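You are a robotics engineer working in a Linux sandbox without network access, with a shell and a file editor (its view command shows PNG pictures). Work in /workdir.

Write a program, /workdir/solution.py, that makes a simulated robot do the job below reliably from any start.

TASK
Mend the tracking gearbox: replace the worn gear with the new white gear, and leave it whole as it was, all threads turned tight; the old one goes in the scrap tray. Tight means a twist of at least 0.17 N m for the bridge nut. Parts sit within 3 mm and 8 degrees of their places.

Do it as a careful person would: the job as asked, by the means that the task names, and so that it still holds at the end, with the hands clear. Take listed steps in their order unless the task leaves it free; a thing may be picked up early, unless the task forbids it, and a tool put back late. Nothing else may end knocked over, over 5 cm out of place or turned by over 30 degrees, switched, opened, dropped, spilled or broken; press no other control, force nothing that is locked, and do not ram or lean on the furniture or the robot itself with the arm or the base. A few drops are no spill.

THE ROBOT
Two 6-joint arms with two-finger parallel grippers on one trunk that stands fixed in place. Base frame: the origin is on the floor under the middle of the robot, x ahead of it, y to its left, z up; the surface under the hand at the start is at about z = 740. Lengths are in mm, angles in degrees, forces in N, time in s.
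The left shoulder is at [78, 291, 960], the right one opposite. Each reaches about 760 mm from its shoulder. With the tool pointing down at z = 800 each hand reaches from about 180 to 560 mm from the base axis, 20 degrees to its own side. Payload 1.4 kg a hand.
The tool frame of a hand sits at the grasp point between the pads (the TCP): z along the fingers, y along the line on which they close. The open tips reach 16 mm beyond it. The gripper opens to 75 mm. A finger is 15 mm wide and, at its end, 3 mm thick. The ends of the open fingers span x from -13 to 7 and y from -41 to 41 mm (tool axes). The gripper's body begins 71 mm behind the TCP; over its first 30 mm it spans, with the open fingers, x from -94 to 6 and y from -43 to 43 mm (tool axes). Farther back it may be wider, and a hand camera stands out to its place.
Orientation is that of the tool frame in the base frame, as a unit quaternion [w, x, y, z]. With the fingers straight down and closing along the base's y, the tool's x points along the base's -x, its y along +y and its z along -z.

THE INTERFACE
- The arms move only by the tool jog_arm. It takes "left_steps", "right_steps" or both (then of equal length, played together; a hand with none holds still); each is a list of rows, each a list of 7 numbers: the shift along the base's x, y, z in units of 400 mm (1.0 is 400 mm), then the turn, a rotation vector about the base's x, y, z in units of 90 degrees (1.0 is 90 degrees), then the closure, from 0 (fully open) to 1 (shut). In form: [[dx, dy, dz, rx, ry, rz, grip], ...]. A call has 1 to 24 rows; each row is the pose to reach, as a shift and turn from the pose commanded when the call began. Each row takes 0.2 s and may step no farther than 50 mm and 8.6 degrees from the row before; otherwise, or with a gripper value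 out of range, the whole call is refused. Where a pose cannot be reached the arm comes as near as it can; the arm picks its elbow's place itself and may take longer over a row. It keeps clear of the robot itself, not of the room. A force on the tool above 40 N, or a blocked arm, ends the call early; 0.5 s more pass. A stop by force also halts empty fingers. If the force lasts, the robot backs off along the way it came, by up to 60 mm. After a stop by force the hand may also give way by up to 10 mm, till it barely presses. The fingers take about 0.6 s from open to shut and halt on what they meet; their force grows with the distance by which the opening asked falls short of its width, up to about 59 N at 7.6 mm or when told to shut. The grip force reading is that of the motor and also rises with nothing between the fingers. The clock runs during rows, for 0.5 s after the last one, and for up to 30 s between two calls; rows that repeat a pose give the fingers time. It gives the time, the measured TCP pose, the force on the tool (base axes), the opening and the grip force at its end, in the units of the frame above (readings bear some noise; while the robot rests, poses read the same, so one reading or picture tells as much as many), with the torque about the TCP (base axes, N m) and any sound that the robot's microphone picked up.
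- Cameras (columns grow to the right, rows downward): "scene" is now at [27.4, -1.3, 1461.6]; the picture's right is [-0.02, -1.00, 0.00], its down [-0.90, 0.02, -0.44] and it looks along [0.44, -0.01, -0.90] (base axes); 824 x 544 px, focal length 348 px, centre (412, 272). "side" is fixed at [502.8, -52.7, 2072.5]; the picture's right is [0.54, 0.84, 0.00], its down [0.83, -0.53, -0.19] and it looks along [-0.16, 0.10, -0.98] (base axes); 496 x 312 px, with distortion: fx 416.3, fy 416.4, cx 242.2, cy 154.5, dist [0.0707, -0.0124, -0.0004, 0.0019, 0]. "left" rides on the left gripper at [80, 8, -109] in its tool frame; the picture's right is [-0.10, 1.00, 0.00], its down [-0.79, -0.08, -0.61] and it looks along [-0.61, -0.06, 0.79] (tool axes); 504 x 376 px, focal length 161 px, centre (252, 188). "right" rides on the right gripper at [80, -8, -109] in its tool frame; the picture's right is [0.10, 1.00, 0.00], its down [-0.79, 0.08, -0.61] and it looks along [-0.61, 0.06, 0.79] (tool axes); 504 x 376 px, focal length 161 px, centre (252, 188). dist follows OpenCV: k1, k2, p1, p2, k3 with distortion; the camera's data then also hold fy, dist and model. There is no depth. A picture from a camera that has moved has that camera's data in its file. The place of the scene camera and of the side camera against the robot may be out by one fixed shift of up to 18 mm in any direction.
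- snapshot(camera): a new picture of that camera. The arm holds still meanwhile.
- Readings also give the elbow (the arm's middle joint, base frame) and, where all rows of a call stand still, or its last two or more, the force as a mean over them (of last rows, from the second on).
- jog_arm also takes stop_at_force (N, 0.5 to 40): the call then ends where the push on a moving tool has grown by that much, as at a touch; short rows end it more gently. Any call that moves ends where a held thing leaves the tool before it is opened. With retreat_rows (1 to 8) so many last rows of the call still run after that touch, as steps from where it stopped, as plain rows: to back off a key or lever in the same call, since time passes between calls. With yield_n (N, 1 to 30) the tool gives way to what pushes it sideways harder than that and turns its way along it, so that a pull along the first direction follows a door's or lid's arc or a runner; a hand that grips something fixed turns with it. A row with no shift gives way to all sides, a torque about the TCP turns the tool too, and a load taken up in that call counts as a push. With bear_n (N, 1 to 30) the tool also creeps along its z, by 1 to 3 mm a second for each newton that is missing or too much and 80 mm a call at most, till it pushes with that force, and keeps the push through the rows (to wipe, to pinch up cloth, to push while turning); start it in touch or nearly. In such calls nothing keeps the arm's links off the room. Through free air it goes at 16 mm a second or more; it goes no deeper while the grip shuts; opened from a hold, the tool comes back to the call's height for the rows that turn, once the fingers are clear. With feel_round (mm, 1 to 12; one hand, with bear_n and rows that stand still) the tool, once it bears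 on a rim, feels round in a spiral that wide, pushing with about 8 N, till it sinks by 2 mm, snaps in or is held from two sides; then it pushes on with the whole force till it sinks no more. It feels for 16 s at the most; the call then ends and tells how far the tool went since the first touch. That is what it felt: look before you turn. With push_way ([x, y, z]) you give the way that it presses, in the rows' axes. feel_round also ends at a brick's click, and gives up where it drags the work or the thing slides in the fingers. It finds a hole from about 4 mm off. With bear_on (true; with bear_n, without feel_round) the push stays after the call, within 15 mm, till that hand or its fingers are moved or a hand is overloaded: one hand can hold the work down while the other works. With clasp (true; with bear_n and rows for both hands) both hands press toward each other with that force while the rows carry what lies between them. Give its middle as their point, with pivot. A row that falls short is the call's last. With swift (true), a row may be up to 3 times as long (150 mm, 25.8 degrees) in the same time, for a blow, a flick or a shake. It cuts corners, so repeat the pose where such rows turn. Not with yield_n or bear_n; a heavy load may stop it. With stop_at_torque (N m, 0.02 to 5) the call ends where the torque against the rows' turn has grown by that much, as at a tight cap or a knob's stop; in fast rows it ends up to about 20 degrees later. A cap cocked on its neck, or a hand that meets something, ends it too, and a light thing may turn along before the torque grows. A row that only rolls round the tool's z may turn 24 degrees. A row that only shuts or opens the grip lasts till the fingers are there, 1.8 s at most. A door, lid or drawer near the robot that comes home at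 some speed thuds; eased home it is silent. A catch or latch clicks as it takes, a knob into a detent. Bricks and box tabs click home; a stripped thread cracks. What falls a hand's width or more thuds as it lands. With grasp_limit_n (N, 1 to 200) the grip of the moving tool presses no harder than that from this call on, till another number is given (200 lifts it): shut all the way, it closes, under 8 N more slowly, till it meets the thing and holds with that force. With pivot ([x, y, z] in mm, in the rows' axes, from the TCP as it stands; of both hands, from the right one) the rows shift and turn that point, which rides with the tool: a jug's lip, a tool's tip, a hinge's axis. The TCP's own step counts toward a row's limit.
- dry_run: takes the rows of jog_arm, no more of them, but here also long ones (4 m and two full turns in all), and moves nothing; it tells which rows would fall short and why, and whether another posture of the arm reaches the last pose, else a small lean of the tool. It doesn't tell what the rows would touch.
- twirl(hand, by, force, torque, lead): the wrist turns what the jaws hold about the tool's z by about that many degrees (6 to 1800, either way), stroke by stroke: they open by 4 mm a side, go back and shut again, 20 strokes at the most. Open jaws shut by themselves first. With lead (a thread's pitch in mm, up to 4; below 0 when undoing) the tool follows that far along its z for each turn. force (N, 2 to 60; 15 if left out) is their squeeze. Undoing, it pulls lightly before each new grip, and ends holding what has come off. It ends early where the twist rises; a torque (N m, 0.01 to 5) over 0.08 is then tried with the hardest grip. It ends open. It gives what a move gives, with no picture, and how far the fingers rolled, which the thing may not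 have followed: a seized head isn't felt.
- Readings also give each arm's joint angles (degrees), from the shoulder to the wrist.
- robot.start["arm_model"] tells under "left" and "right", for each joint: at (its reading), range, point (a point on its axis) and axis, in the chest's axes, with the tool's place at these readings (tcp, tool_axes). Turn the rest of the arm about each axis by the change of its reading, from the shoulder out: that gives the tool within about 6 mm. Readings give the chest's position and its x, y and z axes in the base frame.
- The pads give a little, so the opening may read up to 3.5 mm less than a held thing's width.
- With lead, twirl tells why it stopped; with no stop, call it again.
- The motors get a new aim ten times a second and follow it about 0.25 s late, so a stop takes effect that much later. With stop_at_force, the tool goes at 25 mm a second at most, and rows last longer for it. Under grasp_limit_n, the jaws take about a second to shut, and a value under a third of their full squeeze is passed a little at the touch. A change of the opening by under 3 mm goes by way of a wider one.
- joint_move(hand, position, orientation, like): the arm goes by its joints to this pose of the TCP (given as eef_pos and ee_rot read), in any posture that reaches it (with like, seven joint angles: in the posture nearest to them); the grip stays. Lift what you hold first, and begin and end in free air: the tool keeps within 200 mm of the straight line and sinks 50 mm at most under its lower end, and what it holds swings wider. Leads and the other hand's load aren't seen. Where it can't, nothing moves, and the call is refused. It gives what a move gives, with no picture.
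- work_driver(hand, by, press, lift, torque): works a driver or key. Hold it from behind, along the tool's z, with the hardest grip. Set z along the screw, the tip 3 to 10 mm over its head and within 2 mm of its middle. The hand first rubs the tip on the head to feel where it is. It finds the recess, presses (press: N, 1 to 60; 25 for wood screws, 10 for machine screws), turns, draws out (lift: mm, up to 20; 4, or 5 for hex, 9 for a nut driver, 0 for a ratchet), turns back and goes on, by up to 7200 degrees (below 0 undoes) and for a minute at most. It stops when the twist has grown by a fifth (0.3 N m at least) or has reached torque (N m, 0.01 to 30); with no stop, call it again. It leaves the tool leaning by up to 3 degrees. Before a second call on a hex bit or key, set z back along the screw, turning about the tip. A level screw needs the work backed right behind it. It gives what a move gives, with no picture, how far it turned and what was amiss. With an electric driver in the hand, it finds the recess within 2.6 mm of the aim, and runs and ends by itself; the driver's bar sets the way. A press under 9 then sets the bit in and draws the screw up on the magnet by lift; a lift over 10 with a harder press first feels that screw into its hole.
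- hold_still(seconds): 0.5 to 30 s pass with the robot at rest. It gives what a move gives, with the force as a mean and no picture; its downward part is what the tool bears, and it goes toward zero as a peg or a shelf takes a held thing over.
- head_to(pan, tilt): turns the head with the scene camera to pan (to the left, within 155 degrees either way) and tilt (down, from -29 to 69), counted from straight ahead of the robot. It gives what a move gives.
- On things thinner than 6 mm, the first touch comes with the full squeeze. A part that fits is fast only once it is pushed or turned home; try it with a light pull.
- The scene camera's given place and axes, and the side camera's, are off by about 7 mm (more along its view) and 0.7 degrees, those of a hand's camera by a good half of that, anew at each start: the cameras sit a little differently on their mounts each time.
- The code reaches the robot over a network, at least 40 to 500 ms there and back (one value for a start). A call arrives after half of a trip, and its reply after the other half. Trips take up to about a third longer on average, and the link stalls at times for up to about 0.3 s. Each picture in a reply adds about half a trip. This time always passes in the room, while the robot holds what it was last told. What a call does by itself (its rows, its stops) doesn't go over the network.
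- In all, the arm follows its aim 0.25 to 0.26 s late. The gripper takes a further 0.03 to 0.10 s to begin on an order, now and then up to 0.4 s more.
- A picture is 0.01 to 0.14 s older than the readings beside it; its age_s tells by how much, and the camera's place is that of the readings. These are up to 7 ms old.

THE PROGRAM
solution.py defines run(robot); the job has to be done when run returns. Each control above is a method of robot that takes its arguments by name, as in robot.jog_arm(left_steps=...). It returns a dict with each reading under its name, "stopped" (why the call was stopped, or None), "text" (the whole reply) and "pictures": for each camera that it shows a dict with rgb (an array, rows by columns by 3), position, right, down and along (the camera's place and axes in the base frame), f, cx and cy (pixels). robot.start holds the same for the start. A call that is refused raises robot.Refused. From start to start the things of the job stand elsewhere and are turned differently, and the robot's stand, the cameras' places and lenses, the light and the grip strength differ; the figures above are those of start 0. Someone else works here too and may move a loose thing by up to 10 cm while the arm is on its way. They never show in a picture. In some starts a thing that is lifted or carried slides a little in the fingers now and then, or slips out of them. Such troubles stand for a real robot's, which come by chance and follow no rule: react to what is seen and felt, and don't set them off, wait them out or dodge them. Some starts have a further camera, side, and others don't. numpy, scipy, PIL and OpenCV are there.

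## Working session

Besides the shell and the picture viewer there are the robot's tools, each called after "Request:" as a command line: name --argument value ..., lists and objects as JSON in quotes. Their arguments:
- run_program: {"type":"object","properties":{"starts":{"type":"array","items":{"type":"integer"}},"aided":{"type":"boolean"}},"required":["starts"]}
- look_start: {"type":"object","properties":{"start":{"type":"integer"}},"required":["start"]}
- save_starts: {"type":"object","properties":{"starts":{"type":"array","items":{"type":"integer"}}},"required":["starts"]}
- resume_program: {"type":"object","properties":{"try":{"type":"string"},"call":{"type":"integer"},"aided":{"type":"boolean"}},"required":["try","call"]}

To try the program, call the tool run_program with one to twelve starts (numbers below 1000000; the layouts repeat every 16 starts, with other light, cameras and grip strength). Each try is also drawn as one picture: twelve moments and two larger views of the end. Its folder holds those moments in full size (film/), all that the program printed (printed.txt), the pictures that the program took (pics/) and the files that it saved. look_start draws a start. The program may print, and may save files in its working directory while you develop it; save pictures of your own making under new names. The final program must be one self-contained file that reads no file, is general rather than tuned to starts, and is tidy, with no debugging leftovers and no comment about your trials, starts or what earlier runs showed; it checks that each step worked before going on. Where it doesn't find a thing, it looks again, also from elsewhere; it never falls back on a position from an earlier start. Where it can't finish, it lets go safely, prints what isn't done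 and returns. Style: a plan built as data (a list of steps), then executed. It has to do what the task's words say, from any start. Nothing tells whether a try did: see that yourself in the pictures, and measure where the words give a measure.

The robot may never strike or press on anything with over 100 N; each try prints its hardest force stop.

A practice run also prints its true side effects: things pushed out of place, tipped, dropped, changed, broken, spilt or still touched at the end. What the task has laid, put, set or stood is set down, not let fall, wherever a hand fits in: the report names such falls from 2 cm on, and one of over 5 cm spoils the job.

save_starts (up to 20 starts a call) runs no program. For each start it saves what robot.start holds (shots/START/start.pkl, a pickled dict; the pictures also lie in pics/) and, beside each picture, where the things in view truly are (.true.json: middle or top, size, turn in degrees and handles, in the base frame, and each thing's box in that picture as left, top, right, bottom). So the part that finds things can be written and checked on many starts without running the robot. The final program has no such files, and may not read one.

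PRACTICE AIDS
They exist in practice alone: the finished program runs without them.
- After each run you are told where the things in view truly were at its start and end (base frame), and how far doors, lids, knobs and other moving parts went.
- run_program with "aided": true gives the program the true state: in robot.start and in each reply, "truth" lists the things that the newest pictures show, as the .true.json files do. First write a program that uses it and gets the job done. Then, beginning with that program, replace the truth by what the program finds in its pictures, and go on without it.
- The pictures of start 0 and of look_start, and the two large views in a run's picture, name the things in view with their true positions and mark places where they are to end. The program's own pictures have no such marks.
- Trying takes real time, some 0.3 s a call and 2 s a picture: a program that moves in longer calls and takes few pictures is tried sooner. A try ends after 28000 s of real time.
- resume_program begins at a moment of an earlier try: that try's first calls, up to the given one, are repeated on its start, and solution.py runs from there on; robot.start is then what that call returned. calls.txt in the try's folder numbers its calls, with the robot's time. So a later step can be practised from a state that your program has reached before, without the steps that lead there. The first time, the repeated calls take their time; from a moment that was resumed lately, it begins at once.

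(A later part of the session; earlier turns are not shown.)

```bash
cd /workdir/dev; cat src/a_geometry.py src/b_models.py
```

```text
"""Replace the worn gear of the tracking gearbox.

Everything is measured against the gearbox itself: a model of it is fitted to
the hand cameras' pictures, which tells where the fingers truly are. Lengths
are in mm; angles are in radians unless a name or a comment says degrees.
"""
from collections import namedtuple

import cv2
import numpy as np
from scipy.optimize import least_squares
from scipy.spatial.transform import Rotation

UP = np.array([0.0, 0.0, 1.0])


class Trouble(Exception):
    """A step did not work."""


# ---------------------------------------------------------------- geometry

def turn(vector):
    return cv2.Rodrigues(np.array(vector, float))[0]


def turn_of(matrix):
    return Rotation.from_matrix(matrix).as_rotvec()


def pose(rotation=np.eye(3), place=(0, 0, 0)):
    out = np.eye(4)
    out[:3, :3], out[:3, 3] = rotation, place
    return out


def shift(x=0.0, y=0.0, z=0.0):
    return pose(place=(x, y, z))


def inverse(frame):
    return pose(frame[:3, :3].T, -frame[:3, :3].T @ frame[:3, 3])


def apply(frame, points):
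    return np.asarray(points, float) @ frame[:3, :3].T + frame[:3, 3]


def twist(step, about=np.zeros(3)):
    """The motion that shifts a point by step[:3] and turns round it by step[3:]."""
    rotation = turn(step[3:])
    return pose(rotation, about - rotation @ about + step[:3])


def difference(to, start):
    """Shift of the origin and turn from one frame to another."""
    return np.r_[to[:3, 3] - start[:3, 3], turn_of(to[:3, :3] @ start[:3, :3].T)]


def moved(frame, step):
    return twist(step, frame[:3, 3]) @ frame


def skew(v):
    return np.array([[0, -v[2], v[1]], [v[2], 0, -v[0]], [-v[1], v[0], 0]])


def carry(lever):
    """Maps a small shift and turn at one point to those at that point plus lever."""
    out = np.eye(6)
    out[:3, 3:] = -skew(lever)
    return out


def heading(frame):
    return np.arctan2(frame[1, 1], frame[0, 1]) - np.pi / 2


def tilt(frame):
    return np.arccos(np.clip(frame[2, 2], -1, 1))


def level(frame):
    """The same frame, stood upright by the shortest turn."""
    axis = np.cross(frame[:3, 2], UP)
    return moved(frame, np.r_[0, 0, 0, axis * tilt(frame) / max(np.linalg.norm(axis), 1e-9)])


def pointing_down(yaw, lean):
    """Tool axes for a yaw and a lean about the closing line, both in degrees."""
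    return turn(np.radians(yaw) * UP) @ turn([0, -np.radians(lean), 0]) @ np.diag([-1.0, 1.0, -1.0])


# ---------------------------------------------------------------- shapes of the things

COLOURS = {
    "wood": (165, 135, 92), "dark": (58, 62, 70), "steel": (135, 135, 125), "hole": (45, 45, 42),
    "brass": (150, 110, 22), "orange": (190, 75, 25), "blue": (45, 70, 175), "worn": (140, 105, 65),
    "white": (195, 195, 185), "red": (140, 25, 25),
}

# An upright box (half sizes a, b) or cylinder (radius a). "edges" tells which
# of its edges are worth measuring: its "outline", the rim of its "top", or None.
Solid = namedtuple("Solid", "round colour x y low high a b edges")


def box(colour, x, y, low, high, a, b, edges="outline"):
    return Solid(False, colour, x, y, low, high, a, b, edges)


def cylinder(colour, x, y, low, high, radius, edges="outline"):
    return Solid(True, colour, x, y, low, high, radius, radius, edges)


def gear_shape(colour, hub, rim=28.4):
    return [cylinder(colour, 0, 0, 0, 7.5, rim), cylinder(colour, 0, 0, 7.5, 18, hub, None),
            cylinder("hole", 0, 0, 18, 18.02, 3.0, "top")]


# The gearbox's frame lies on the board under its middle, y towards the motor.
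POSTS = (105.0, -105.0)
SHAFTS = (24.0, -13.5, -51.0)
STUD_TOP, SHAFT_TOP = 90.0, 76.0
CHASSIS = (
    [box("dark", 0, 0, 24, 30.6, 44.4, 119.3), cylinder("brass", 0, 61.5, 33, 41, 9, None)]
    + [cylinder("steel", 0, y, 30.6, 71, 6.8) for y in POSTS]
    + [cylinder("steel", 0, y, 71, STUD_TOP, 3) for y in POSTS]
    + [cylinder("steel", 0, y, 30.6, SHAFT_TOP, 2.5) for y in SHAFTS]
    + [cylinder("hole", x, y, 0, 24, 9, None) for x in (-35, 35) for y in (-108, 108)]
)
RESTS = [box("wood", 110, y, 0, 10, 22, 4, None) for y in (-50, 50)]
BOARD_X, BOARD_Y, BOARD_THICKNESS = (-130.0, 190.0), (-330.0, 330.0), 9.0
BEHIND_BOARD = [box("wood", 305, 0, 0, 260, 100, 330, None)]
NUT = [cylinder("brass", 0, 0, 4.3, 14.8, 12.35), cylinder("brass", 0, 0, 0, 4.3, 7, None),
       cylinder("hole", 0, 0, 14.8, 14.82, 3.6, "top")]
PLATE = ([box("steel", 0, 0, 0, 6, 12.1, 118.1)]
         + [cylinder("hole", 0, y, 6, 6.02, 3.6, "top") for y in SHAFTS])
TRAY = ([box("red", 0, 0, 0, 4, 53.3, 53.3, None)]
        + [box("red", s * 51.3, 0, 1.5, 24, 2, 50) for s in (-1, 1)]
        + [box("red", 0, s * 51.3, 1.5, 24, 50, 2) for s in (-1, 1)])

PITCH, THREAD = 1.0, 6.0  # of the studs: a nut comes free this high over its seat

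# seat: the part's foot in the gearbox's frame; pin: top of what it slides onto;
# width: across the grip; tips: height of the fingertips over its foot when held;
# lands: how high over its seat it comes to rest when it is put on.
Kind = namedtuple("Kind", "solids seat pin width tips lands", defaults=[None] * 4 + [0.0])
KINDS = {
    "left nut": Kind(NUT, (0, POSTS[0], 77), STUD_TOP, 23.5, 3.5, THREAD),
    "right nut": Kind(NUT, (0, POSTS[1], 77), STUD_TOP, 23.5, 3.5, THREAD),
    "plate": Kind(PLATE, (0, 0, 71), STUD_TOP, 23, 0.0),
    "orange gear": Kind(gear_shape("orange", 7), (0, SHAFTS[2], 51), SHAFT_TOP, 17.5, 9.5),
    "blue gear": Kind(gear_shape("blue", 9), (0, SHAFTS[1], 42), SHAFT_TOP, 17.5, 9.5),
    "worn gear": Kind(gear_shape("worn", 9, 27), (0, SHAFTS[0], 33), SHAFT_TOP, 17.5, 9.5),
    "white gear": Kind(gear_shape("white", 9), (0, SHAFTS[0], 33), SHAFT_TOP, 17.5, 9.5),
    "tray": Kind(TRAY),
}


def offset_solids(solids, by):
    return [s._replace(x=s.x + by[0], y=s.y + by[1], low=s.low + by[2], high=s.high + by[2]) for s in solids]


def footprint(solids, spacing=6.0):
    """Points that cover a thing as seen from above, at the height of its widest solid's top."""
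    main = solids[0]
    x, y = np.meshgrid(*(np.linspace(-half, half, int(2 * half / spacing) + 2) for half in (main.a, main.b)))
    if main.round:
        x, y = np.array([x, y]) * np.maximum(np.abs(x), np.abs(y)) / (np.hypot(x, y) + 1e-9)
    return np.c_[x.ravel(), y.ravel(), np.full(x.size, main.high)]


def ray_depth(solid, origin, rays):
    """How far along each ray the solid is met (infinite where it is missed)."""
    x, y = origin[0] - solid.x, origin[1] - solid.y
    with np.errstate(divide="ignore", invalid="ignore"):
        spans = [((solid.low - origin[2]) / rays[:, 2], (solid.high - origin[2]) / rays[:, 2])]
        if solid.round:
            a, b = rays[:, 0] ** 2 + rays[:, 1] ** 2, x * rays[:, 0] + y * rays[:, 1]
            root = np.sqrt(b * b - a * (x * x + y * y - solid.a ** 2))
            spans.append(((-b - root) / a, (-b + root) / a))
        else:
            spans.append(((-solid.a - x) / rays[:, 0], (solid.a - x) / rays[:, 0]))
            spans.append(((-solid.b - y) / rays[:, 1], (solid.b - y) / rays[:, 1]))
        enter = np.max([np.minimum(*span) for span in spans], 0)
        leave = np.min([np.maximum(*span) for span in spans], 0)
        return np.where((enter < leave) & (enter > 0), enter, np.inf)


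def clearance(points, bodies):
    """The least distance from any of the points to any solid of the bodies."""
    least = np.inf
    for frame, solids in bodies:
        local = apply(inverse(frame), points)
        for s in solids:
            x, y = np.abs(local[:, 0] - s.x), np.abs(local[:, 1] - s.y)
            z = np.maximum(s.low - local[:, 2], local[:, 2] - s.high)
            gaps = np.c_[np.hypot(x, y) - s.a, z] if s.round else np.c_[x - s.a, y - s.b, z]
            least = min(least, (np.linalg.norm(np.maximum(gaps, 0), axis=1) + np.minimum(gaps.max(1), 0)).min())
    return least


def segment(start, end, outward, count):
    """Points on a straight edge, each with the edge's direction and its outward side."""
    start, end = np.array(start, float), np.array(end, float)
    along = (end - start) / np.linalg.norm(end - start)
    points = start + (end - start) * ((np.arange(count) + 0.5) / count)[:, None]
    return np.hstack([points, np.tile(np.r_[along, outward], (count, 1))])


def outline(solid, eye, spacing=2.5):
    """Edge points of a solid as seen from the eye, in the form that segment gives."""
    middle = np.array([solid.x, solid.y, (solid.low + solid.high) / 2])
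    half = np.array([solid.a, solid.b, (solid.high - solid.low) / 2])
    eye = eye - middle
    rows = []

    def straight(centre, reach, outward):
        count = max(1, int(2 * np.linalg.norm(reach) / spacing))
        rows.append(segment(middle + centre - reach, middle + centre + reach, outward, count))

    if not solid.round:
        axes = np.eye(3)
        for i, j, k in ((0, 1, 2), (0, 2, 1), (1, 2, 0)):
            for si, sj in ((-1, -1), (-1, 1), (1, -1), (1, 1)):
                if (si * eye[i] > half[i]) != (sj * eye[j] > half[j]):
                    outward = si * axes[i] + sj * axes[j]
                    straight(outward * half, axes[k] * half[k], outward)
        return np.vstack(rows)
    angles = np.linspace(0, 2 * np.pi, max(16, int(9 * solid.a / spacing)), endpoint=False)
    radial = np.c_[np.cos(angles), np.sin(angles), 0 * angles]
    around = np.cross(UP, radial)
    if solid.edges == "top":
        return np.hstack([middle + radial * solid.a + half[2] * UP, around, radial])
    for end in (-1, 1):
        shown = (radial @ eye > solid.a) != (end * eye[2] > half[2])
        rows.append(np.hstack([middle + radial * solid.a + end * half[2] * UP, around, radial + end * UP])[shown])
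    distance = np.hypot(eye[0], eye[1])
    if distance > 1.2 * solid.a:
        for side in (-1, 1):
            angle = np.arctan2(eye[1], eye[0]) + side * np.arccos(solid.a / distance)
            outward = np.array([np.cos(angle), np.sin(angle), 0])
            straight(outward * solid.a, half[2] * UP, outward)
    return np.vstack(rows)


# ---------------------------------------------------------------- shape of the hand (tool frame)

TIP = 15.0


def finger_back(z):
    return -8.5 - 0.87 * np.maximum(12.5 - z, 0)


def finger_thickness(z):
    return 2.8 + 0.18 * (14 - z) + 0.24 * np.maximum(-13.5 - z, 0)


def finger_edges(gap):
    """The edges of the two fingers that the hand's own camera sees."""
    g = gap / 2
    one = np.vstack([
        segment((6, g + 2.7, 13), (6, g + 7.3, -12.5), (0, 1, 0), 14),
        segment((6, g + 8.2, -14.5), (6, g + 21.5, -46.5), (0, 1, 0), 20),
        segment((6, g + 0.3, 14.25), (6, g + 2.5, 14.25), (0, 0, 1), 3),
        segment((4, g - 0.2, 14), (-7, g - 0.2, 14), (0, -1, 0), 5),
        segment((-10.5, g + 0.2, 10.4), (-22, g + 0.35, -2.7), (0, -1, 0), 9)])
    return np.vstack([one, one * np.tile([1, -1, 1], 3)])


def hand_hulls(gap):
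    """Corner points of convex pieces that together cover the hand as its camera sees it."""
    hulls = [[(x, y, z) for x in (7, -60) for y in (-75, 75) for z in (-58, -105)]]
    for side in (-1, 1):
        for heights in ((14.3, -13.5), (-13.5, -72)):
            hulls.append([(x, side * (gap / 2 + y), z) for z in heights
                          for x in (6, finger_back(z)) for y in (0, finger_thickness(z))])
    return hulls


def hand_points(gap):
    """Points on the fingers, the gripper's body and the camera, to test for clearance."""
    points = [(x, side * (gap / 2 + y), z) for z in np.arange(TIP, -60, -5) for side in (-1, 1)
              for x in np.linspace(finger_back(z), 7, int(-finger_back(z) / 6) + 2)
              for y in (0, finger_thickness(z))]
    points += [(x, y, -60) for x in np.linspace(-94, 6, 11) for y in np.linspace(-60, 60, 13)]
    points += [(80 + x, y, -109 + z) for x in (-18, 0, 18) for y in (-24, -12, 0, 12, 24) for z in (-18, 0, 18)]
    return np.array(points)
```

```bash
cd /workdir/dev; cat src/c_vision.py
```

```text
# ---------------------------------------------------------------- pictures

def shade(rgb):
    """Two colour ratios and a weak brightness term, all logarithmic, so shadows count for little."""
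    log = np.log(np.asarray(rgb, np.float32) + 12)
    red, green, blue = log[..., 0], log[..., 1], log[..., 2]
    return np.stack([red - green, blue - green, 0.12 * red + 0.24 * green + 0.04 * blue], -1)


COLOUR_NAMES = list(COLOURS)
SHADES = shade([COLOURS[name] for name in COLOUR_NAMES])


def likeness(shades, colour):
    """From 0 to 1, how well each shade fits a named colour."""
    return np.exp(-8 * np.sum((shades - SHADES[COLOUR_NAMES.index(colour)]) ** 2, -1))


# frame: the fitted pose in the camera's frame; information: how firmly the edges
# fix it, about centre; matched: edge points that were found; share: their part of all.
Fit = namedtuple("Fit", "frame centre information matched share")


class View:
    """One picture. A body is a pair (pose in the camera's frame, solids)."""

    def __init__(self, picture):
        self.image = np.asarray(picture["rgb"], np.float32)
        self.shades = shade(self.image)
        woody = (np.abs(self.shades[..., 0] - 0.25) < 0.22) & (self.shades[..., 1] < -0.15)
        if woody.mean() > 0.05:
            self.shades += np.float32([0.19, -0.34, 1.92]) - np.median(self.shades[woody], 0)
        self.focal = picture["f"]
        self.middle = np.array([picture["cx"], picture["cy"]]) - 0.5
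        axes = np.array([picture["right"], picture["down"], picture["along"]], float).T
        self.given = pose(turn(turn_of(axes)), picture["position"])
        self.free = np.ones(self.image.shape[:2], np.float32)

    def project(self, points):
        return self.focal * points[..., :2] / np.maximum(points[..., 2:], 1.0) + self.middle

    def rays(self, pixels):
        return np.concatenate([(pixels - self.middle) / self.focal, np.ones(pixels.shape[:-1] + (1,))], -1)

    @staticmethod
    def sample(image, pixels, how=cv2.INTER_CUBIC):
        pixels = pixels.astype(np.float32)
        return cv2.remap(image, pixels[..., 0], pixels[..., 1], how, borderMode=cv2.BORDER_CONSTANT)

    def is_free(self, pixels):
        return self.sample(self.free, pixels[None], cv2.INTER_LINEAR)[0] > 0.99

    def hide(self, hulls, frame):
        """Leaves out what lies behind these convex pieces."""
        hidden = np.zeros(self.free.shape, np.uint8)
        for hull in hulls:
            pixels = np.clip(self.project(apply(frame, hull)), -4000, 4000)
            cv2.fillConvexPoly(hidden, cv2.convexHull(np.round(pixels).astype(np.int32)), 1)
        self.free[cv2.dilate(hidden, np.ones((5, 5), np.uint8)) > 0] = 0

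    def cast(self, bodies, pixels):
        """Depth and colour number of the nearest solid at each pixel; the ground is wood."""
        rays = self.rays(pixels)
        depth, colour = np.full(len(rays), np.inf), np.zeros(len(rays), int)
        for frame, solids in bodies:
            back = inverse(frame)
            local = rays @ back[:3, :3].T
            for solid in solids:
                met = ray_depth(solid, back[:3, 3], local)
                nearer = met < depth
                depth[nearer], colour[nearer] = met[nearer], COLOUR_NAMES.index(solid.colour)
        return depth, colour

    def from_above(self, camera, centre, span, cell):
        """The shades on a level square round the centre, what of it is in view, and its points."""
        steps = np.arange(-span, span + cell / 2, cell)
        points = centre + np.stack(np.meshgrid(steps, steps, [0.0], indexing="ij"), -1)[:, :, 0]
        pixels = self.project(apply(inverse(camera), points))
        return self.sample(self.shades, pixels, cv2.INTER_LINEAR), self.sample(self.free, pixels, cv2.INTER_LINEAR), points

    def normals(self, frame, edges):
        """Where edge points fall in the picture, and the outward direction there."""
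        points = edges[:, :3]
        pixels = self.project(apply(frame, points))
        along = self.project(apply(frame, points + 0.05 * edges[:, 3:6])) - pixels
        outward = self.project(apply(frame, points + 0.05 * edges[:, 6:9])) - pixels
        normal = np.c_[along[:, 1], -along[:, 0]] / (np.linalg.norm(along, axis=1)[:, None] + 1e-12)
        return pixels, normal * np.sign(np.sum(normal * outward, 1))[:, None]

    def measure(self, pixels, normal, contrast, reach):
        """Finds, along each normal, the edge with the expected contrast; gives places and weights."""
        steps = np.arange(-reach - 2, reach + 2.01, 0.25)
        lines = pixels[:, None] + steps[None, :, None] * normal[:, None]
        aside = np.c_[-normal[:, 1], normal[:, 0]][:, None]
        shades, colours = (sum(self.sample(image, lines + k * aside) for k in (-1, 0, 1)) / 3
                           for image in (self.shades, self.image))
        steps, rows = steps[6:-6], np.arange(len(pixels))
        strength = np.einsum("ijk,ik->ij", shades[:, :-12] - shades[:, 12:],
                             contrast / np.sum(contrast ** 2, 1)[:, None])
        best = np.argmax(np.minimum(strength, 1) * (1 - 0.3 * (steps / reach) ** 2) + 0.2 * strength, 1)
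        jump = colours[rows, best] - colours[rows, best + 12]
        slope = np.maximum(np.einsum("ijk,ik->ij", colours[:, 4:-8] - colours[:, 8:-4], jump), 0) ** 2
        offset = steps[best]
        for _ in range(4):
            weight = slope * np.exp(-0.5 * ((steps - offset[:, None]) / 1.2) ** 2) + 1e-9
            offset = (weight * steps).sum(1) / weight.sum(1)
        weight = np.clip((strength[rows, best] - 0.15) / 0.3, 0, 1) * (np.abs(offset) < reach)
        return pixels + offset[:, None] * normal, weight

    def visible_edges(self, frame, solids, others):
        """The body's edge points that should show, with their pixels, normals and contrasts."""
        eye = inverse(frame)[:3, 3]
        edges = np.vstack([outline(solid, eye) for solid in solids if solid.edges])
        pixels, normal = self.normals(frame, edges)
        depth = apply(frame, edges[:, :3])[:, 2]
        size = np.array(self.free.shape[::-1])
        keep = (depth > 20) & np.all((pixels > 6) & (pixels < size - 7), 1) & self.is_free(pixels)
        points, pixels, normal, depth = edges[keep, :3], pixels[keep], normal[keep], depth[keep]
        probes = np.vstack([pixels + k * normal for k in (-1.3, -0.15, 0.15, 1.5)])
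        met, colour = (a.reshape(4, -1) for a in self.cast([(frame, solids)] + list(others), probes))
        contrast = SHADES[colour[1]] - SHADES[colour[2]]
        keep = (np.all(met[1:3] > depth - 3, 0) & (colour[0] == colour[1]) & (colour[2] == colour[3])
                & (np.linalg.norm(contrast, axis=1) > 0.15))
        return points[keep], pixels[keep], normal[keep], contrast[keep]

    def solve(self, frame, guess, centre, doubt, points, found, normal, weight, scale):
        """The pose that brings the points onto their edges, held near the guess by its doubt (a covariance)."""
        stiffness = np.linalg.inv(doubt)
        for _ in range(5):
            seen = apply(frame, points)
            miss = np.sum(normal * (self.project(seen) - found), 1)
            slope = np.c_[normal, -np.sum(normal * seen[:, :2], 1) / seen[:, 2]] * self.focal / seen[:, 2:]
            jacobian = np.c_[slope, np.cross(seen - centre, slope)]
            trust = weight / (1 + (miss / scale) ** 2)
            information = jacobian.T @ (jacobian * trust[:, None])
            motion = frame @ inverse(guess)
            strayed = np.r_[apply(motion, centre) - centre, turn_of(motion[:3, :3])]
            step = np.linalg.solve(information + stiffness, -jacobian.T @ (trust * miss) - stiffness @ strayed)
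            frame = twist(step, centre) @ frame
        matched = int(np.sum((weight > 0.3) & (np.abs(miss) < 0.9)))
        return Fit(frame, centre, information, matched, matched / len(points))

    def fit(self, guess, solids, others, centre, doubt, reaches=(5, 3, 2.5), start=None):
        """Fits a body's edges to the picture."""
        fit = Fit(guess if start is None else start, centre, np.zeros((6, 6)), 0, 0.0)
        for reach in reaches:
            points, pixels, normal, contrast = self.visible_edges(fit.frame, solids, others)
            if len(points) < 8:
                return fit._replace(matched=0, share=0.0)
            found, weight = self.measure(pixels, normal, contrast, reach)
            fit = self.solve(fit.frame, guess, centre, doubt, points, found, normal,
                             weight * self.is_free(found), 0.22 * reach)
        return fit

    def search(self, guess, solids, span=50, angles=(-6, -3, 0, 3, 6), scales=(0.93, 1, 1.07)):
        """A rough pose for a body that may lie up to span pixels from the guess, by its colours."""
        height, width = self.free.shape
        pixels = np.stack(np.meshgrid(np.arange(0, width, 2), np.arange(0, height, 2)), -1) + 0.5
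        shape, pad = pixels.shape[:2], span // 2
        depth, colour = (a.reshape(shape) for a in self.cast([(guess, solids)], pixels.reshape(-1, 2)))
        rows, columns = np.nonzero(np.isfinite(depth))
        if len(rows) < 10:
            return guess
        near = cv2.dilate(np.isfinite(depth).astype(np.float32), np.ones((9, 9), np.uint8))
        shades, free = (cv2.resize(a, shape[::-1], interpolation=cv2.INTER_AREA) for a in (self.shades, self.free))
        maps = {c: np.pad((likeness(shades, COLOUR_NAMES[c]) - 0.3) * free, pad) for c in np.unique(colour[near > 0])}
        best, motion = -np.inf, None
        for angle in angles:
            for scale in scales:
                warp, score = cv2.getRotationMatrix2D((columns.mean(), rows.mean()), angle, scale), 0
                for c, like in maps.items():
                    patch = cv2.warpAffine((colour == c) * near, warp, shape[::-1])
                    score = score + cv2.matchTemplate(like, patch, cv2.TM_CCORR) / np.sqrt(patch.sum() + 20) / scale
                _, top, _, place = cv2.minMaxLoc(score)
                if top > best:
                    best, motion = top, warp + np.c_[np.zeros((2, 2)), np.array(place) - pad]
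        some = np.linspace(0, len(rows) - 1, 200).astype(int)
        rows, columns = rows[some], columns[some]
        points = self.rays(pixels[rows, columns]) * depth[rows, columns][:, None]
        target = 2 * np.c_[columns, rows, np.ones(len(rows))] @ motion.T + 0.5

        def misses(step):
            return np.r_[(self.project(apply(twist(step), points)) - target).ravel() / 30, step[:3] / 10, step[3:] / 0.06]
        return twist(least_squares(misses, np.zeros(6)).x) @ guess


def spread(mm, degrees):
    """A pose's covariance from its scatter in place and in turn (one number or three each)."""
    return np.diag(np.r_[np.broadcast_to(mm, 3), np.radians(np.broadcast_to(degrees, 3))] ** 2)


def turned(covariance, rotation):
    both = np.kron(np.eye(2), rotation)
    return both @ covariance @ both.T


def find_mount(views, gaps, nominal):
    """Where the camera sits on its hand, from the fingers' edges in some of its pictures."""
    guess = inverse(nominal)
    edges = [finger_edges(gap) for gap in gaps]
    shifts = np.stack(np.meshgrid(*[np.arange(-12.0, 12.1)] * 3), -1).reshape(-1, 3)
    score = -3e-4 * len(views) * np.sum(shifts ** 2, 1)
    for view, edge in zip(views, edges):
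        normal = view.normals(guess, edge)[1]
        pixels = view.project(apply(guess, edge[:, :3])[None] + shifts[:, None])
        light = cv2.GaussianBlur(view.shades[..., 2], (0, 0), 0.8)
        step = view.sample(light, pixels + 1.8 * normal) - view.sample(light, pixels - 1.8 * normal)
        score += np.clip(step / 0.3, -0.3, 1).mean(1)
    frame = shift(*shifts[score.argmax()]) @ guess
    for reach in (3, 2.5, 2.5):
        columns = []
        for view, edge in zip(views, edges):
            pixels, normal = view.normals(frame, edge)
            found, weight = view.measure(pixels, normal, np.tile([-0.1, 0.15, -0.35], (len(edge), 1)), reach)
            columns.append((edge[:, :3], found, normal, weight))
        fit = views[0].solve(frame, guess, np.zeros(3), spread(4, 0.25),
                             *(np.concatenate(column) for column in zip(*columns)), 0.5)
        frame = fit.frame
    return inverse(frame), fit.share


def peaks(score, count, apart):
    """The cells of the highest peaks of a map, at least so many cells apart."""
    score, found = score.copy(), []
    for _ in range(count):
        _, top, _, (column, row) = cv2.minMaxLoc(score)
        found.append((top, (row, column)))
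        cv2.circle(score, (column, row), int(apart), -1e9, -1)
    return found


def find_gearbox(view, solids, table):
    """The gearbox's pose from the scene camera, starting from its blue and orange gears; or None."""
    shades, free, points = view.from_above(view.given, np.array([420.0, 0, table + 60]), 420, 2)
    blue, orange = (cv2.blur(likeness(shades, colour) * free, (13, 13)) for colour in ("blue", "orange"))
    cool = ((shades[..., 1] > -0.12) & (shades[..., 0] < 0.12) & (shades[..., 2] < 2.0) & (free > 0.9))
    best = None
    for _, cell in peaks(blue * cv2.dilate(orange, np.ones((45, 45), np.uint8)), 3, 30):
        offsets = points[..., :2] - points[cell][:2]
        distance = np.linalg.norm(offsets, axis=-1)
        cloud = offsets[cool & (distance < 135)]
        if len(cloud) < 100:
            continue
        along = np.linalg.eigh(np.cov(cloud.T))[1][:, 1]
        along *= -np.sign(np.sum((orange * (distance < 70))[..., None] * offsets, (0, 1)) @ along)
        guess = pose(turn(UP * np.arctan2(-along[0], along[1])), (*points[cell][:2], table + 9)) @ shift(y=-SHAFTS[1])
        guess = inverse(view.given) @ guess
        start = view.search(guess, solids, 30, (-12, -8, -4, 0, 4, 8, 12), (1,))
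        fit = view.fit(guess, solids, [], guess[:3, 3], turned(spread(25, (0.7, 0.7, 15)), guess[:3, :3]),
                       (5, 4, 3, 2.5, 2), start)
        if fit.share > 0.55 and (best is None or fit.matched > best.matched):
            best = fit
    return best




def colour_peaks(view, camera, solids, centre, span, known, count=3):
    """Level poses near the centre where the picture has a thing's colour in its shape, best first."""
    main = solids[0]
    height = max(s.high for s in solids) / 2 if not main.round else main.high
    shades, free, points = view.from_above(camera, centre + height * UP, span, 2)
    pixels = view.project(apply(inverse(camera), points)).reshape(-1, 2)
    covered = view.cast([(inverse(camera) @ place, body) for place, body in known], pixels)[1] > 0
    like = likeness(shades, main.colour) - likeness(shades, "wood")
    like = (like * free * ~covered.reshape(free.shape)).astype(np.float32)
    steps = 2.0 * np.arange(-int(main.b * 0.71) - 6, int(main.b * 0.71) + 7)
    x, y = np.meshgrid(steps, steps, indexing="ij")
    found = []
    for yaw in np.radians([0] if main.round else np.arange(-90, 90, 6) if main.a != main.b else np.arange(-45, 45, 9)):
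        across, along = x * np.cos(yaw) + y * np.sin(yaw), y * np.cos(yaw) - x * np.sin(yaw)
        outside = np.hypot(x, y) - main.a if main.round else np.maximum(abs(across) - main.a, abs(along) - main.b)
        inner, ring = outside < 0, (outside > 3) & (outside < 10)
        score = cv2.filter2D(like, -1, inner / inner.sum() - 0.6 * ring / ring.sum(), borderType=cv2.BORDER_CONSTANT)
        found += [(top, yaw, points[cell] - height * UP) for top, cell in peaks(score, count, main.a)]
    best = []
    for top, yaw, place in sorted(found, key=lambda item: -item[0]):
        if top > 0.1 and all(np.linalg.norm(place - other[:3, 3]) > main.a for other in best):
            best.append(pose(turn(yaw * UP), place))
    return best[:count]
```

```bash
cd /workdir/dev; cat src/d_hand.py
```

```text
# ---------------------------------------------------------------- arms

class Chain:
    """The kinematics of one arm, as its motors read them."""
    JOINTS = [0, 1, 3, 4, 5, 6]

    def __init__(self, start, side):
        model, chest = start["arm_model"][side], np.array(start["chest position"])
        self.zero = np.radians(model["at"])[self.JOINTS]
        self.low, self.high = np.radians(model["range"])[self.JOINTS].T
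        self.points = np.array(model["point"])[self.JOINTS] + chest
        self.axes = np.array(model["axis"])[self.JOINTS]
        self.axes /= np.linalg.norm(self.axes, axis=1)[:, None]
        self.tool = pose(turn(turn_of(np.array(model["tool_axes"]).T)), np.array(model["tcp"]) + chest)

    def forward(self, joints):
        """The tool's pose, its Jacobian and a point on each joint's axis."""
        frame, points, axes = np.eye(4), [], []
        for point, axis, angle in zip(self.points, self.axes, joints - self.zero):
            points.append(frame[:3, :3] @ point + frame[:3, 3])
            axes.append(frame[:3, :3] @ axis)
            rotation = turn(axis * angle)
            frame = frame @ pose(rotation, point - rotation @ point)
        frame, points, axes = frame @ self.tool, np.array(points), np.array(axes)
        return frame, np.vstack([np.cross(axes, frame[:3, 3] - points).T, axes.T]), points

    def backward(self, target, joints=None):
        """Joint angles that reach the target, or None; without a start, those with the elbow up."""
        if joints is None:
            wrist = apply(target, (-44, 0, -166)) - self.points[0]
            bearing = np.arctan2(wrist[1], wrist[0])
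            roll = (heading(target) - bearing + np.pi) % (2 * np.pi) - np.pi
            joints = np.array([bearing * self.axes[0, 2], 0.6, 1.4, 0.9, np.pi / 2, -roll * self.axes[0, 2]])
        weights = np.repeat([1.0, 200.0], 3)
        for _ in range(25):
            frame, jacobian, _ = self.forward(joints)
            miss = weights * np.r_[target[:3, 3] - frame[:3, 3],
                                   cv2.Rodrigues(target[:3, :3] @ frame[:3, :3].T)[0].ravel()]
            if np.linalg.norm(miss) < 0.02:
                return joints
            jacobian = jacobian * weights[:, None]
            step = np.linalg.solve(jacobian.T @ jacobian + 4 * np.eye(6), jacobian.T @ miss)
            joints = np.clip(joints + step / max(1, np.abs(step).max() / 0.4), self.low, self.high)
        return None

    def room(self, joints):
        """How far the joints are from their ends, and the elbow from stretching, in degrees."""
        return np.degrees(min((joints - self.low).min(), (self.high - joints).min(), joints[2] - np.radians(25)))


class Truing:
    """Learns from pictures how far the tool truly lies from where the motors read it.

    A Kalman filter over the weights of a linear model: a motion of the gearbox,
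    joint offsets, sag, play, fixed shifts and turns of the tool, and a last term
    that holds only near the present pose.
    """
    WORLD = np.sqrt(spread(18, 0.6))
    LINKS = ((1.3, 1, 2), (1.0, 2, 3), (0.45, 3, 4), (1.1, 5, 6))  # kg, midway between two points

    def __init__(self, chain):
        self.chain = chain
        self.centre = np.zeros(3)
        self.weights = np.zeros(self.terms(chain.zero, np.zeros(6))[1].shape[1])
        self.doubt = np.eye(len(self.weights))

    def terms(self, joints, play):
        frame, jacobian, points = self.chain.forward(joints)
        ends = np.vstack([points, frame[:3, 3]])
        load = np.zeros(6)
        for mass, first, second in self.LINKS:
            lever = (ends[first] + ends[second]) / 2 - points
            load[:first + 1] -= 0.00981 * mass * np.sum(jacobian[3:].T * np.cross(lever, UP), 1)[:first + 1]
        per_degree = np.radians(jacobian)
        return frame, np.hstack([
            carry(frame[:3, 3] - self.centre) @ self.WORLD,
            per_degree * 1.2,
            per_degree * load * (0, 0.05, 0.1, 0.5, 1.0, 0),
            per_degree * play * (0.15, 0.04, 0.04, 0.08, 0.1, 0.1),
            per_degree * np.sin(joints) * 0.4,
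            per_degree * np.cos(joints) * 0.4,
            np.eye(6)[:, 3:] * np.radians(2.5),
            np.kron(np.eye(2), frame[:3, :3]) @ np.sqrt(spread(1, 1)),
            np.sqrt(spread(0.4, 0.15))])

    def pose(self, joints, play):
        frame, terms = self.terms(joints, play)
        return moved(frame, terms @ self.weights)

    def covariance(self, joints, play):
        terms = self.terms(joints, play)[1]
        return terms @ self.doubt @ terms.T

    def wander(self, angle):
        """Forgets the local term as the joints move on."""
        keep = np.ones(len(self.weights))
        keep[-6:] = np.exp(-angle / np.radians(8))
        self.weights *= keep
        self.doubt = self.doubt * np.outer(keep, keep) + np.diag(1 - keep ** 2)

    def unsettle(self, mm, degrees):
        """Allows for the gearbox having slid and turned on the board."""
        self.doubt[:6, :6] += spread((mm, mm, 0), (0, 0, degrees)) / np.diag(self.WORLD) ** 2

    def learn(self, joints, play, seen, noise):
        frame, terms = self.terms(joints, play)
        gain = self.doubt @ terms.T @ np.linalg.inv(terms @ self.doubt @ terms.T + noise)
        self.weights += gain @ (difference(seen, frame) - terms @ self.weights)
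        self.doubt -= gain @ terms @ self.doubt


class Hand:
    """One arm with its gripper and camera. Its poses are true ones, in the gearbox's world."""
    FRICTION = np.radians([0.17, 0.55, 0.45, 0.25, 0.28, 0.26])  # how far each joint trails its command
    OPEN = 75.0

    def __init__(self, robot, side):
        self.robot, self.side = robot, side
        self.sign = 1 if side == "left" else -1
        self.chain = Chain(robot.start, side)
        self.truing = Truing(self.chain)
        axes = np.array([[-0.0976 * self.sign, -0.7875, -0.6087], [0.9952, -0.0770 * self.sign, -0.0598 * self.sign],
                         [0, -0.6117, 0.7911]])
        self.mount = pose(turn(turn_of(axes)), (80, 8 * self.sign, -109.3))
        self.play = np.zeros(6)
        self.closure = 0.0
        self.landings = 0
        self.joints = self.chain.zero
        self.note(robot.start)
        self.command = self.chain.forward(self.joints)[0]

    def note(self, reply):
        """Takes in the readings; the position, being read more finely, refines the joint angles."""
        self.reply = reply
        joints = np.radians(reply[self.side + "_joint angles"])[Chain.JOINTS]
        frame, jacobian, _ = self.chain.forward(joints)
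        reach = jacobian[:3]
        miss = np.array(reply[self.side + "_eef_pos"]) - frame[:3, 3]
        joints = joints + reach.T @ np.linalg.solve(reach @ reach.T + 1e4 * np.eye(3), miss)
        self.truing.wander(np.abs(joints - self.joints).max())
        self.joints = joints
        self.gap = reply[self.side + "_finger_gap"]
        self.torque = reply[self.side + "_moment"][2]

    @property
    def tool(self):
        return self.truing.pose(self.joints, self.play)

    @property
    def camera(self):
        return self.tool @ self.mount

    def joints_for(self, target, start=None):
        """The readings at which the tool truly has the target's pose, or None."""
        joints, error = start, difference(self.tool, self.chain.forward(self.joints)[0])
        for _ in range(2):
            joints = self.chain.backward(moved(target, -error), joints)
            if joints is None:
                return None
            play = np.where(np.abs(joints - self.joints) > np.radians(0.2), np.sign(joints - self.joints), self.play)
            error = self.truing.terms(joints, play)[1] @ self.truing.weights
        return self.chain.backward(moved(target, -error), joints)

    def send(self, rows, **options):
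        """Plays rows of (commanded pose, closure); tells whether all of them ran."""
        longest = np.array([45, np.radians(8.4)]) * (3 if options.get("swift") else 1)
        steps, last = [], self.command
        for frame, closure in rows:
            way = difference(frame, last)
            count = int(np.max(np.linalg.norm(way.reshape(2, 3), axis=1) / longest)) + 1
            steps += [(moved(last, way * k / count), closure) for k in range(1, count + 1)]
            last = frame
        for k in range(0, len(steps), 24):
            batch = steps[k:k + 24]
            rows = [[*(difference(frame, self.command) / np.repeat([400, np.pi / 2], 3)), closure]
                    for frame, closure in batch]
            reply = self.robot.jog_arm(**{self.side + "_steps": rows}, **options)
            self.note(reply)
            self.command, self.closure = batch[-1]
            if reply["stopped"] or "out of reach" in reply["text"]:
                self.command, self.landings = self.chain.forward(self.joints)[0], 0
                return False
        return True

    def follow(self, path, touching=False, **options):
        """Takes the joints along a path, leading each by its friction. A number in it sets the fingers' gap.

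        Unless the hand is touching something, where it lands corrects what is known of its command.
        """
        anchor, lead, frame, closure, rows = self.joints, np.zeros(6), self.command, self.closure, []
        for item in path:
            if np.isscalar(item):
                closure = 1 - item / self.OPEN
            else:
                goal, moving = item, np.abs(item - anchor) > np.radians(0.06)
                lead, anchor = np.where(moving, np.sign(item - anchor), lead), np.where(moving, item, anchor)
                frame = self.chain.forward(np.clip(item + lead * self.FRICTION,
                                                   self.chain.low + 0.01, self.chain.high - 0.01))[0]
            rows.append((frame, closure))
        self.play = np.where(lead != 0, lead, self.play)
        done = self.send(rows, **options)
        if done and not touching and lead.any():
            self.landings += 1
            miss = difference(self.chain.forward(self.joints)[0], self.chain.forward(goal)[0])
            self.command = moved(self.command, miss * max(1 / (self.landings + 0.2), 0.25))
        return done

    def line(self, target, step=30.0, start=None):
        """A joint path on which the tool goes straight to the target, step mm a row."""
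        joints = self.joints if start is None else start
        goal = self.joints_for(target, joints)
        if goal is None:
            raise Trouble(f"the {self.side} hand cannot reach that far")
        here = self.chain.forward(joints)[0]
        way = difference(self.chain.forward(goal)[0], here)
        count = int(max(np.linalg.norm(way[:3]) / step, np.linalg.norm(way[3:]) / np.radians(7))) + 1
        path = []
        for k in range(1, count + 1):
            joints = self.chain.backward(moved(here, way * k / count), joints)
            if joints is None:
                raise Trouble(f"the {self.side} hand cannot go straight there")
            path.append(joints)
        return path

    def sweep(self, start, goal):
        """A path that is straight in the joints, and so always within reach."""
        count = 1
        while True:
            path = [start + (goal - start) * k / count for k in range(count + 1)]
            frames = [self.chain.forward(joints)[0] for joints in path]
            steps = np.array([difference(b, a) for a, b in zip(frames, frames[1:])])
            over = max(np.linalg.norm(steps[:, :3], axis=1).max() / 36,
                       np.linalg.norm(steps[:, 3:], axis=1).max() / np.radians(7.4))
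            if over <= 1:
                return path[1:]
            count = int(count * over) + 1

    def glide(self, target, step=30.0, **options):
        return self.follow(self.line(target, step), **options)

    def travel(self, target, height):
        """Goes up to the height, over and down to the target."""
        above = shift(z=max(0, height - target[2, 3])) @ target
        goal = self.joints_for(above)
        if goal is None:
            raise Trouble(f"the {self.side} hand cannot reach that far")
        rise = height - self.tool[2, 3]
        path = self.line(shift(z=rise) @ self.tool) if rise > 3 else []
        path += self.sweep(path[-1] if path else self.joints, goal)
        if above[2, 3] > target[2, 3]:
            path += self.line(target, 20, goal)
        if not self.follow(path):
            raise Trouble(f"the {self.side} hand was stopped on its way: {self.reply['stopped']}")

    def path(self, targets):
        """A joint path through poses that lie close together."""
        path = [self.joints]
        for target in targets:
            path.append(self.joints_for(target, path[-1]))
            if path[-1] is None:
                raise Trouble(f"the {self.side} hand cannot turn that far")
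        return path[1:]

    def room_at(self, target):
        """How freely the arm takes this pose, in degrees to its nearest limit."""
        error = difference(self.tool, self.chain.forward(self.joints)[0])
        joints = self.chain.backward(moved(target, -error))
        return -1 if joints is None else self.chain.room(joints)

    def bearing(self, place):
        """The direction from the shoulder to a place, in degrees."""
        return np.degrees(np.arctan2(*(place[:3, 3] - self.chain.points[0])[1::-1]))

    def reach(self, place):
        """The level distance from the shoulder to a place."""
        return np.linalg.norm((place[:3, 3] - self.chain.points[0])[:2])

    def picture(self):
        view = View(self.robot.snapshot(camera=self.side)["pictures"][self.side])
        view.hide(hand_hulls(self.gap), inverse(self.mount))
        return view
```

```bash
cd /workdir/dev; cat src/e_bench.py
```

```text
# ---------------------------------------------------------------- knowing what is where

class Bench:
    """What is known of the things on the board, and the looking that keeps it true."""

    def __init__(self, robot):
        self.robot = robot
        self.hands = [Hand(robot, side) for side in ("left", "right")]
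        self.table = 740.0
        self.board = self.gearbox = None
        self.scene_error = None  # takes the scene camera's given pose to its true one
        self.seated = {name: 0.0 for name in KINDS if name not in ("white gear", "tray")}  # height over the seat
        self.lying = {}          # poses of the loose things
        self.hand = None         # the working hand, which alone is out over the board
        self.held = None         # name of the part in that hand
        self.hold = None         # its pose in the tool's frame
        self.taken = None        # the same when it was gripped
        self.trued = set()

    def seat(self, name, height=0.0):
        return self.gearbox @ shift(*KINDS[name].seat) @ shift(z=height)

    def place(self, name):
        """Where a thing is; None if that is not known."""
        if name in self.seated:
            return self.seat(name, np.clip(self.seated[name], 0, KINDS[name].lands))
        return self.hand.tool @ self.hold if name == self.held else self.lying.get(name)

    def assembly(self, without=()):
        """The chassis with the parts that sit on it; the gears, having play, do not lend their edges."""
        solids = CHASSIS + RESTS
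        for name in sorted(set(self.seated) - set(without)):
            part = offset_solids(KINDS[name].solids, (inverse(self.gearbox) @ self.place(name))[:3, 3])
            solids = solids + [s._replace(edges=None) if "gear" in name else s for s in part]
        return solids

    def loose(self, without=()):
        return [(place, KINDS[name].solids) for name, place in self.lying.items() if name not in without]

    def obstacles(self, without=()):
        return [(self.gearbox, self.assembly(without))] + self.loose(without)

    def inside_board(self, points):
        """How far inside the board's rim the outermost of the points lies."""
        local = apply(inverse(self.board), np.atleast_2d(points))[:, :2]
        return min((local - (BOARD_X[0], BOARD_Y[0])).min(), ((BOARD_X[1], BOARD_Y[1]) - local).min())

    @property
    def safe_height(self):
        return self.board[2, 3] + STUD_TOP + 50

    def unsettle(self, mm=0.6, degrees=0.25):
        """The gearbox stands loose, so each touch may have moved it a little."""
        for hand in self.hands:
            hand.truing.unsettle(mm, degrees)

    # ---- hand pictures

    def look(self, at_gearbox=False):
        """Takes a hand picture; trues the arm on the gearbox and checks the held part in it."""
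        view = self.hand.picture()
        if self.held:
            self.check_hold(view)
        if not self.true_up(view) and at_gearbox:
            self.unsettle(4, 1.5)
            if not self.true_up(view, wide=True):
                raise Trouble("the gearbox is not where it was")
        return view

    def true_up(self, view, wide=False):
        """Fits the gearbox to the view, which tells where the working hand truly is."""
        hand = self.hand
        camera = hand.camera
        back = inverse(camera)
        others = [(back @ place, solids) for place, solids in self.loose()]
        if self.held:
            others.append((inverse(hand.mount) @ self.hold, KINDS[self.held].solids))
        guess, solids, centre = back @ self.gearbox, self.assembly(), inverse(hand.mount)[:3, 3]
        doubt = turned(4 * hand.truing.covariance(hand.joints, hand.play) + spread(1.5, 0.5), back[:3, :3])
        start = view.search(guess, solids) if wide else None
        fit = view.fit(guess, solids, others, centre, doubt, (8, 6, 4, 3, 2.5) if wide else (5, 3, 2.5), start)
        if fit.matched < 60 or fit.share < 0.5:
            return False
        seen = self.gearbox @ inverse(fit.frame) @ inverse(hand.mount)
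        noise = np.linalg.inv(fit.information / 1.2 ** 2 + np.linalg.inv(spread(100, 30)))
        self.say("true", None, fit.matched, round(fit.share, 2), difference(seen, hand.tool))
        hand.truing.learn(hand.joints, hand.play, seen, turned(noise, camera[:3, :3]) + spread(0.1, 0.05))
        return True

    def fit_part(self, view, camera, name, guess, doubt, reaches=(5, 3, 2.5)):
        """Fits a part near a guessed pose, whose doubt is given in the world's axes; gives pose and fit."""
        back = inverse(camera)
        others = [(back @ place, solids) for place, solids in self.obstacles([name])]
        if self.held not in (None, name):
            others.append((back @ self.place(self.held), KINDS[self.held].solids))
        frame = back @ guess
        fit = view.fit(frame, KINDS[name].solids, others, frame[:3, 3], turned(doubt, back[:3, :3]), reaches)
        return camera @ fit.frame, fit

    def check_hold(self, view):
        """Measures how the held part sits between the fingers."""
        hand = self.hand
        doubt = turned(spread((1.5, 0.25, 0.5), (0.3, 0.6, 0.4)), hand.tool[:3, :3])
        place, fit = self.fit_part(view, hand.camera, self.held, hand.tool @ self.taken, doubt)
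        if fit.matched >= 12 and fit.share > 0.5:
            self.hold = inverse(hand.tool) @ place
        self.say("hold", self.held, fit.matched, round(fit.share, 2), difference(inverse(hand.tool) @ place, self.taken))

    def height_on_pin(self, view, name, expected):
        """How high over its seat the view shows a part; None if it does not show there."""
        place, fit = self.fit_part(view, self.hand.camera, name, self.seat(name, expected), spread((0.4, 0.4, 4), 0.3))
        self.say("on pin", name, fit.matched, round(fit.share, 2), difference(place, self.seat(name)))
        return place[2, 3] - self.seat(name)[2, 3] if fit.matched >= 12 and fit.share > 0.5 else None

    def refind(self, view, camera, name):
        """Looks for a loose thing where it was, else all over the board; tells whether it was found."""
        if name in self.lying and self.confirm(view, camera, name, self.lying[name]):
            return True
        guesses = colour_peaks(view, camera, KINDS[name].solids, apply(self.board, (30, 0, 0)), 400, self.obstacles([name]))
        return any(self.inside_board(guess[:3, 3]) > -130 and self.confirm(view, camera, name, guess)
                   for guess in guesses)

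    def confirm(self, view, camera, name, guess):
        """Takes a loose thing's pose from the view if the thing shows near the guess."""
        solids = KINDS[name].solids
        inside = self.inside_board(guess[:3, 3])
        rim = -solids[0].a < inside < 8
        guess = guess.copy() if rim else level(guess)
        if not rim:
            guess[2, 3] = self.board[2, 3] - (BOARD_THICKNESS if inside < 0 else 0)
        doubt = spread((6, 6, 3), (12, 12, 8)) if rim else spread((6, 6, 0.7), (0.4, 0.4, 8))
        place, fit = self.fit_part(view, camera, name, guess, doubt, (7, 5, 3, 2.5))
        found = fit.matched >= 12 and fit.share > 0.6
        if found:
            self.lying[name] = place
        self.say("confirm", name, found, fit.matched, round(fit.share, 2))
        return found

    # ---- the scene camera

    def rest(self, hand):
        """Brings a hand back beside the board."""
        height = hand.tool[2, 3] if self.board is None else self.safe_height
        hand.travel(pose(pointing_down(0, 10), (240, 305 * hand.sign, self.table + 240)), height)
        if self.hand is hand and not self.held:
            self.hand = None

    def scene(self):
        return View(self.robot.snapshot(camera="scene")["pictures"]["scene"])

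    def survey(self):
        """With both hands out of the way, finds the gearbox, the tray and the new gear."""
        for hand in self.hands:
            self.rest(hand)
        self.gearbox = np.eye(4)
        for head in (None, (0, 54), (15, 60), (-15, 60)):
            if head:
                self.robot.head_to(pan=head[0], tilt=head[1])
            view = self.scene()
            fit = find_gearbox(view, self.assembly(), self.table)
            if fit:
                break
        else:
            raise Trouble("the gearbox was not found")
        self.board = self.gearbox = level(view.given @ fit.frame)
        self.scene_error = self.gearbox @ inverse(view.given @ fit.frame)
        for hand in self.hands:
            hand.truing.centre = self.gearbox[:3, 3]
        for name in ("tray", "white gear"):
            self.refind(view, self.scene_error @ view.given, name)

    def review(self):
        """Takes the working hand out of the way and finds everything anew with the scene camera."""
        if self.hand:
            self.rest(self.hand)
        view = self.scene()
        camera = self.scene_error @ view.given
        guess, solids = inverse(camera) @ self.gearbox, self.assembly()
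        doubt = turned(spread((40, 40, 0.5), (0.2, 0.2, 15)), guess[:3, :3])
        others = [(inverse(camera) @ place, body) for place, body in self.loose()]
        fit = max((view.fit(guess, solids, others, guess[:3, 3], doubt, (5, 4, 3, 2.5, 2), start)
                   for start in (guess, view.search(guess, solids, 60, range(-16, 17, 4), (1,)))),
                  key=lambda fit: fit.matched)
        self.say("review", None, fit.matched, round(fit.share, 2), difference(camera @ fit.frame, self.gearbox))
        if fit.share > 0.55:
            if np.linalg.norm(difference(camera @ fit.frame, self.gearbox) * (1, 1, 0, 0, 0, POSTS[0])) > 15:
                self.gearbox = level(camera @ fit.frame)
                self.unsettle(4, 1.5)
            else:
                camera = self.gearbox @ inverse(fit.frame)
        for name in KINDS:
            if name not in self.seated and name != self.held:
                self.refind(view, camera, name)

    # ---- looking from elsewhere

    def hover(self, ahead, aside, height, yaw, lean):
        """Takes the working hand over a point of the board, or as near to it as the arm goes freely."""
        hand = self.hand
        target = pose(pointing_down(yaw * hand.sign, lean), apply(self.gearbox, (ahead, aside * hand.sign, height)))
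        for _ in range(40):
            if hand.room_at(target) < 10:
                outward = target[:2, 3] - hand.chain.points[0, :2]
                target[:2, 3] += 0.06 * outward * (330 / np.linalg.norm(outward) - 1)
        hand.travel(target, target[2, 3])

    def call_up(self, hand):
        """Makes this the working hand; the first time, it learns its camera and its arm."""
        if self.hand not in (None, hand):
            self.rest(self.hand)
        self.hand = hand
        if hand.side in self.trued:
            return
        seen = 0
        for ahead, aside, yaw, lean in ((-10, 50, -10, 12), (-30, 40, -55, 25), (-20, 80, 25, 20)):
            self.hover(ahead, aside, 150, yaw, lean)
            view = hand.picture()
            if not seen:
                hand.mount = find_mount([view], [hand.gap], hand.mount)[0]
            seen += self.true_up(view, wide=True)
        if seen < 2:
            raise Trouble(f"the {hand.side} hand's camera did not find the gearbox")
        self.trued.add(hand.side)

    def locate(self, name):
        """Where a thing is; if that is not known, the hand cameras search the board for it."""
        for hand in [self.hand] if self.held else self.hands[::-1]:
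            for ahead, aside in ((-40, 200), (90, 200), (90, 30), (-60, 30)):
                if self.place(name) is None:
                    self.call_up(hand)
                    self.hover(ahead, aside, 190, 0, 25)
                    view = self.look()
                    self.refind(view, hand.camera, name)
        if self.place(name) is None:
            raise Trouble(f"the {name} was not found")
        return self.place(name)
```

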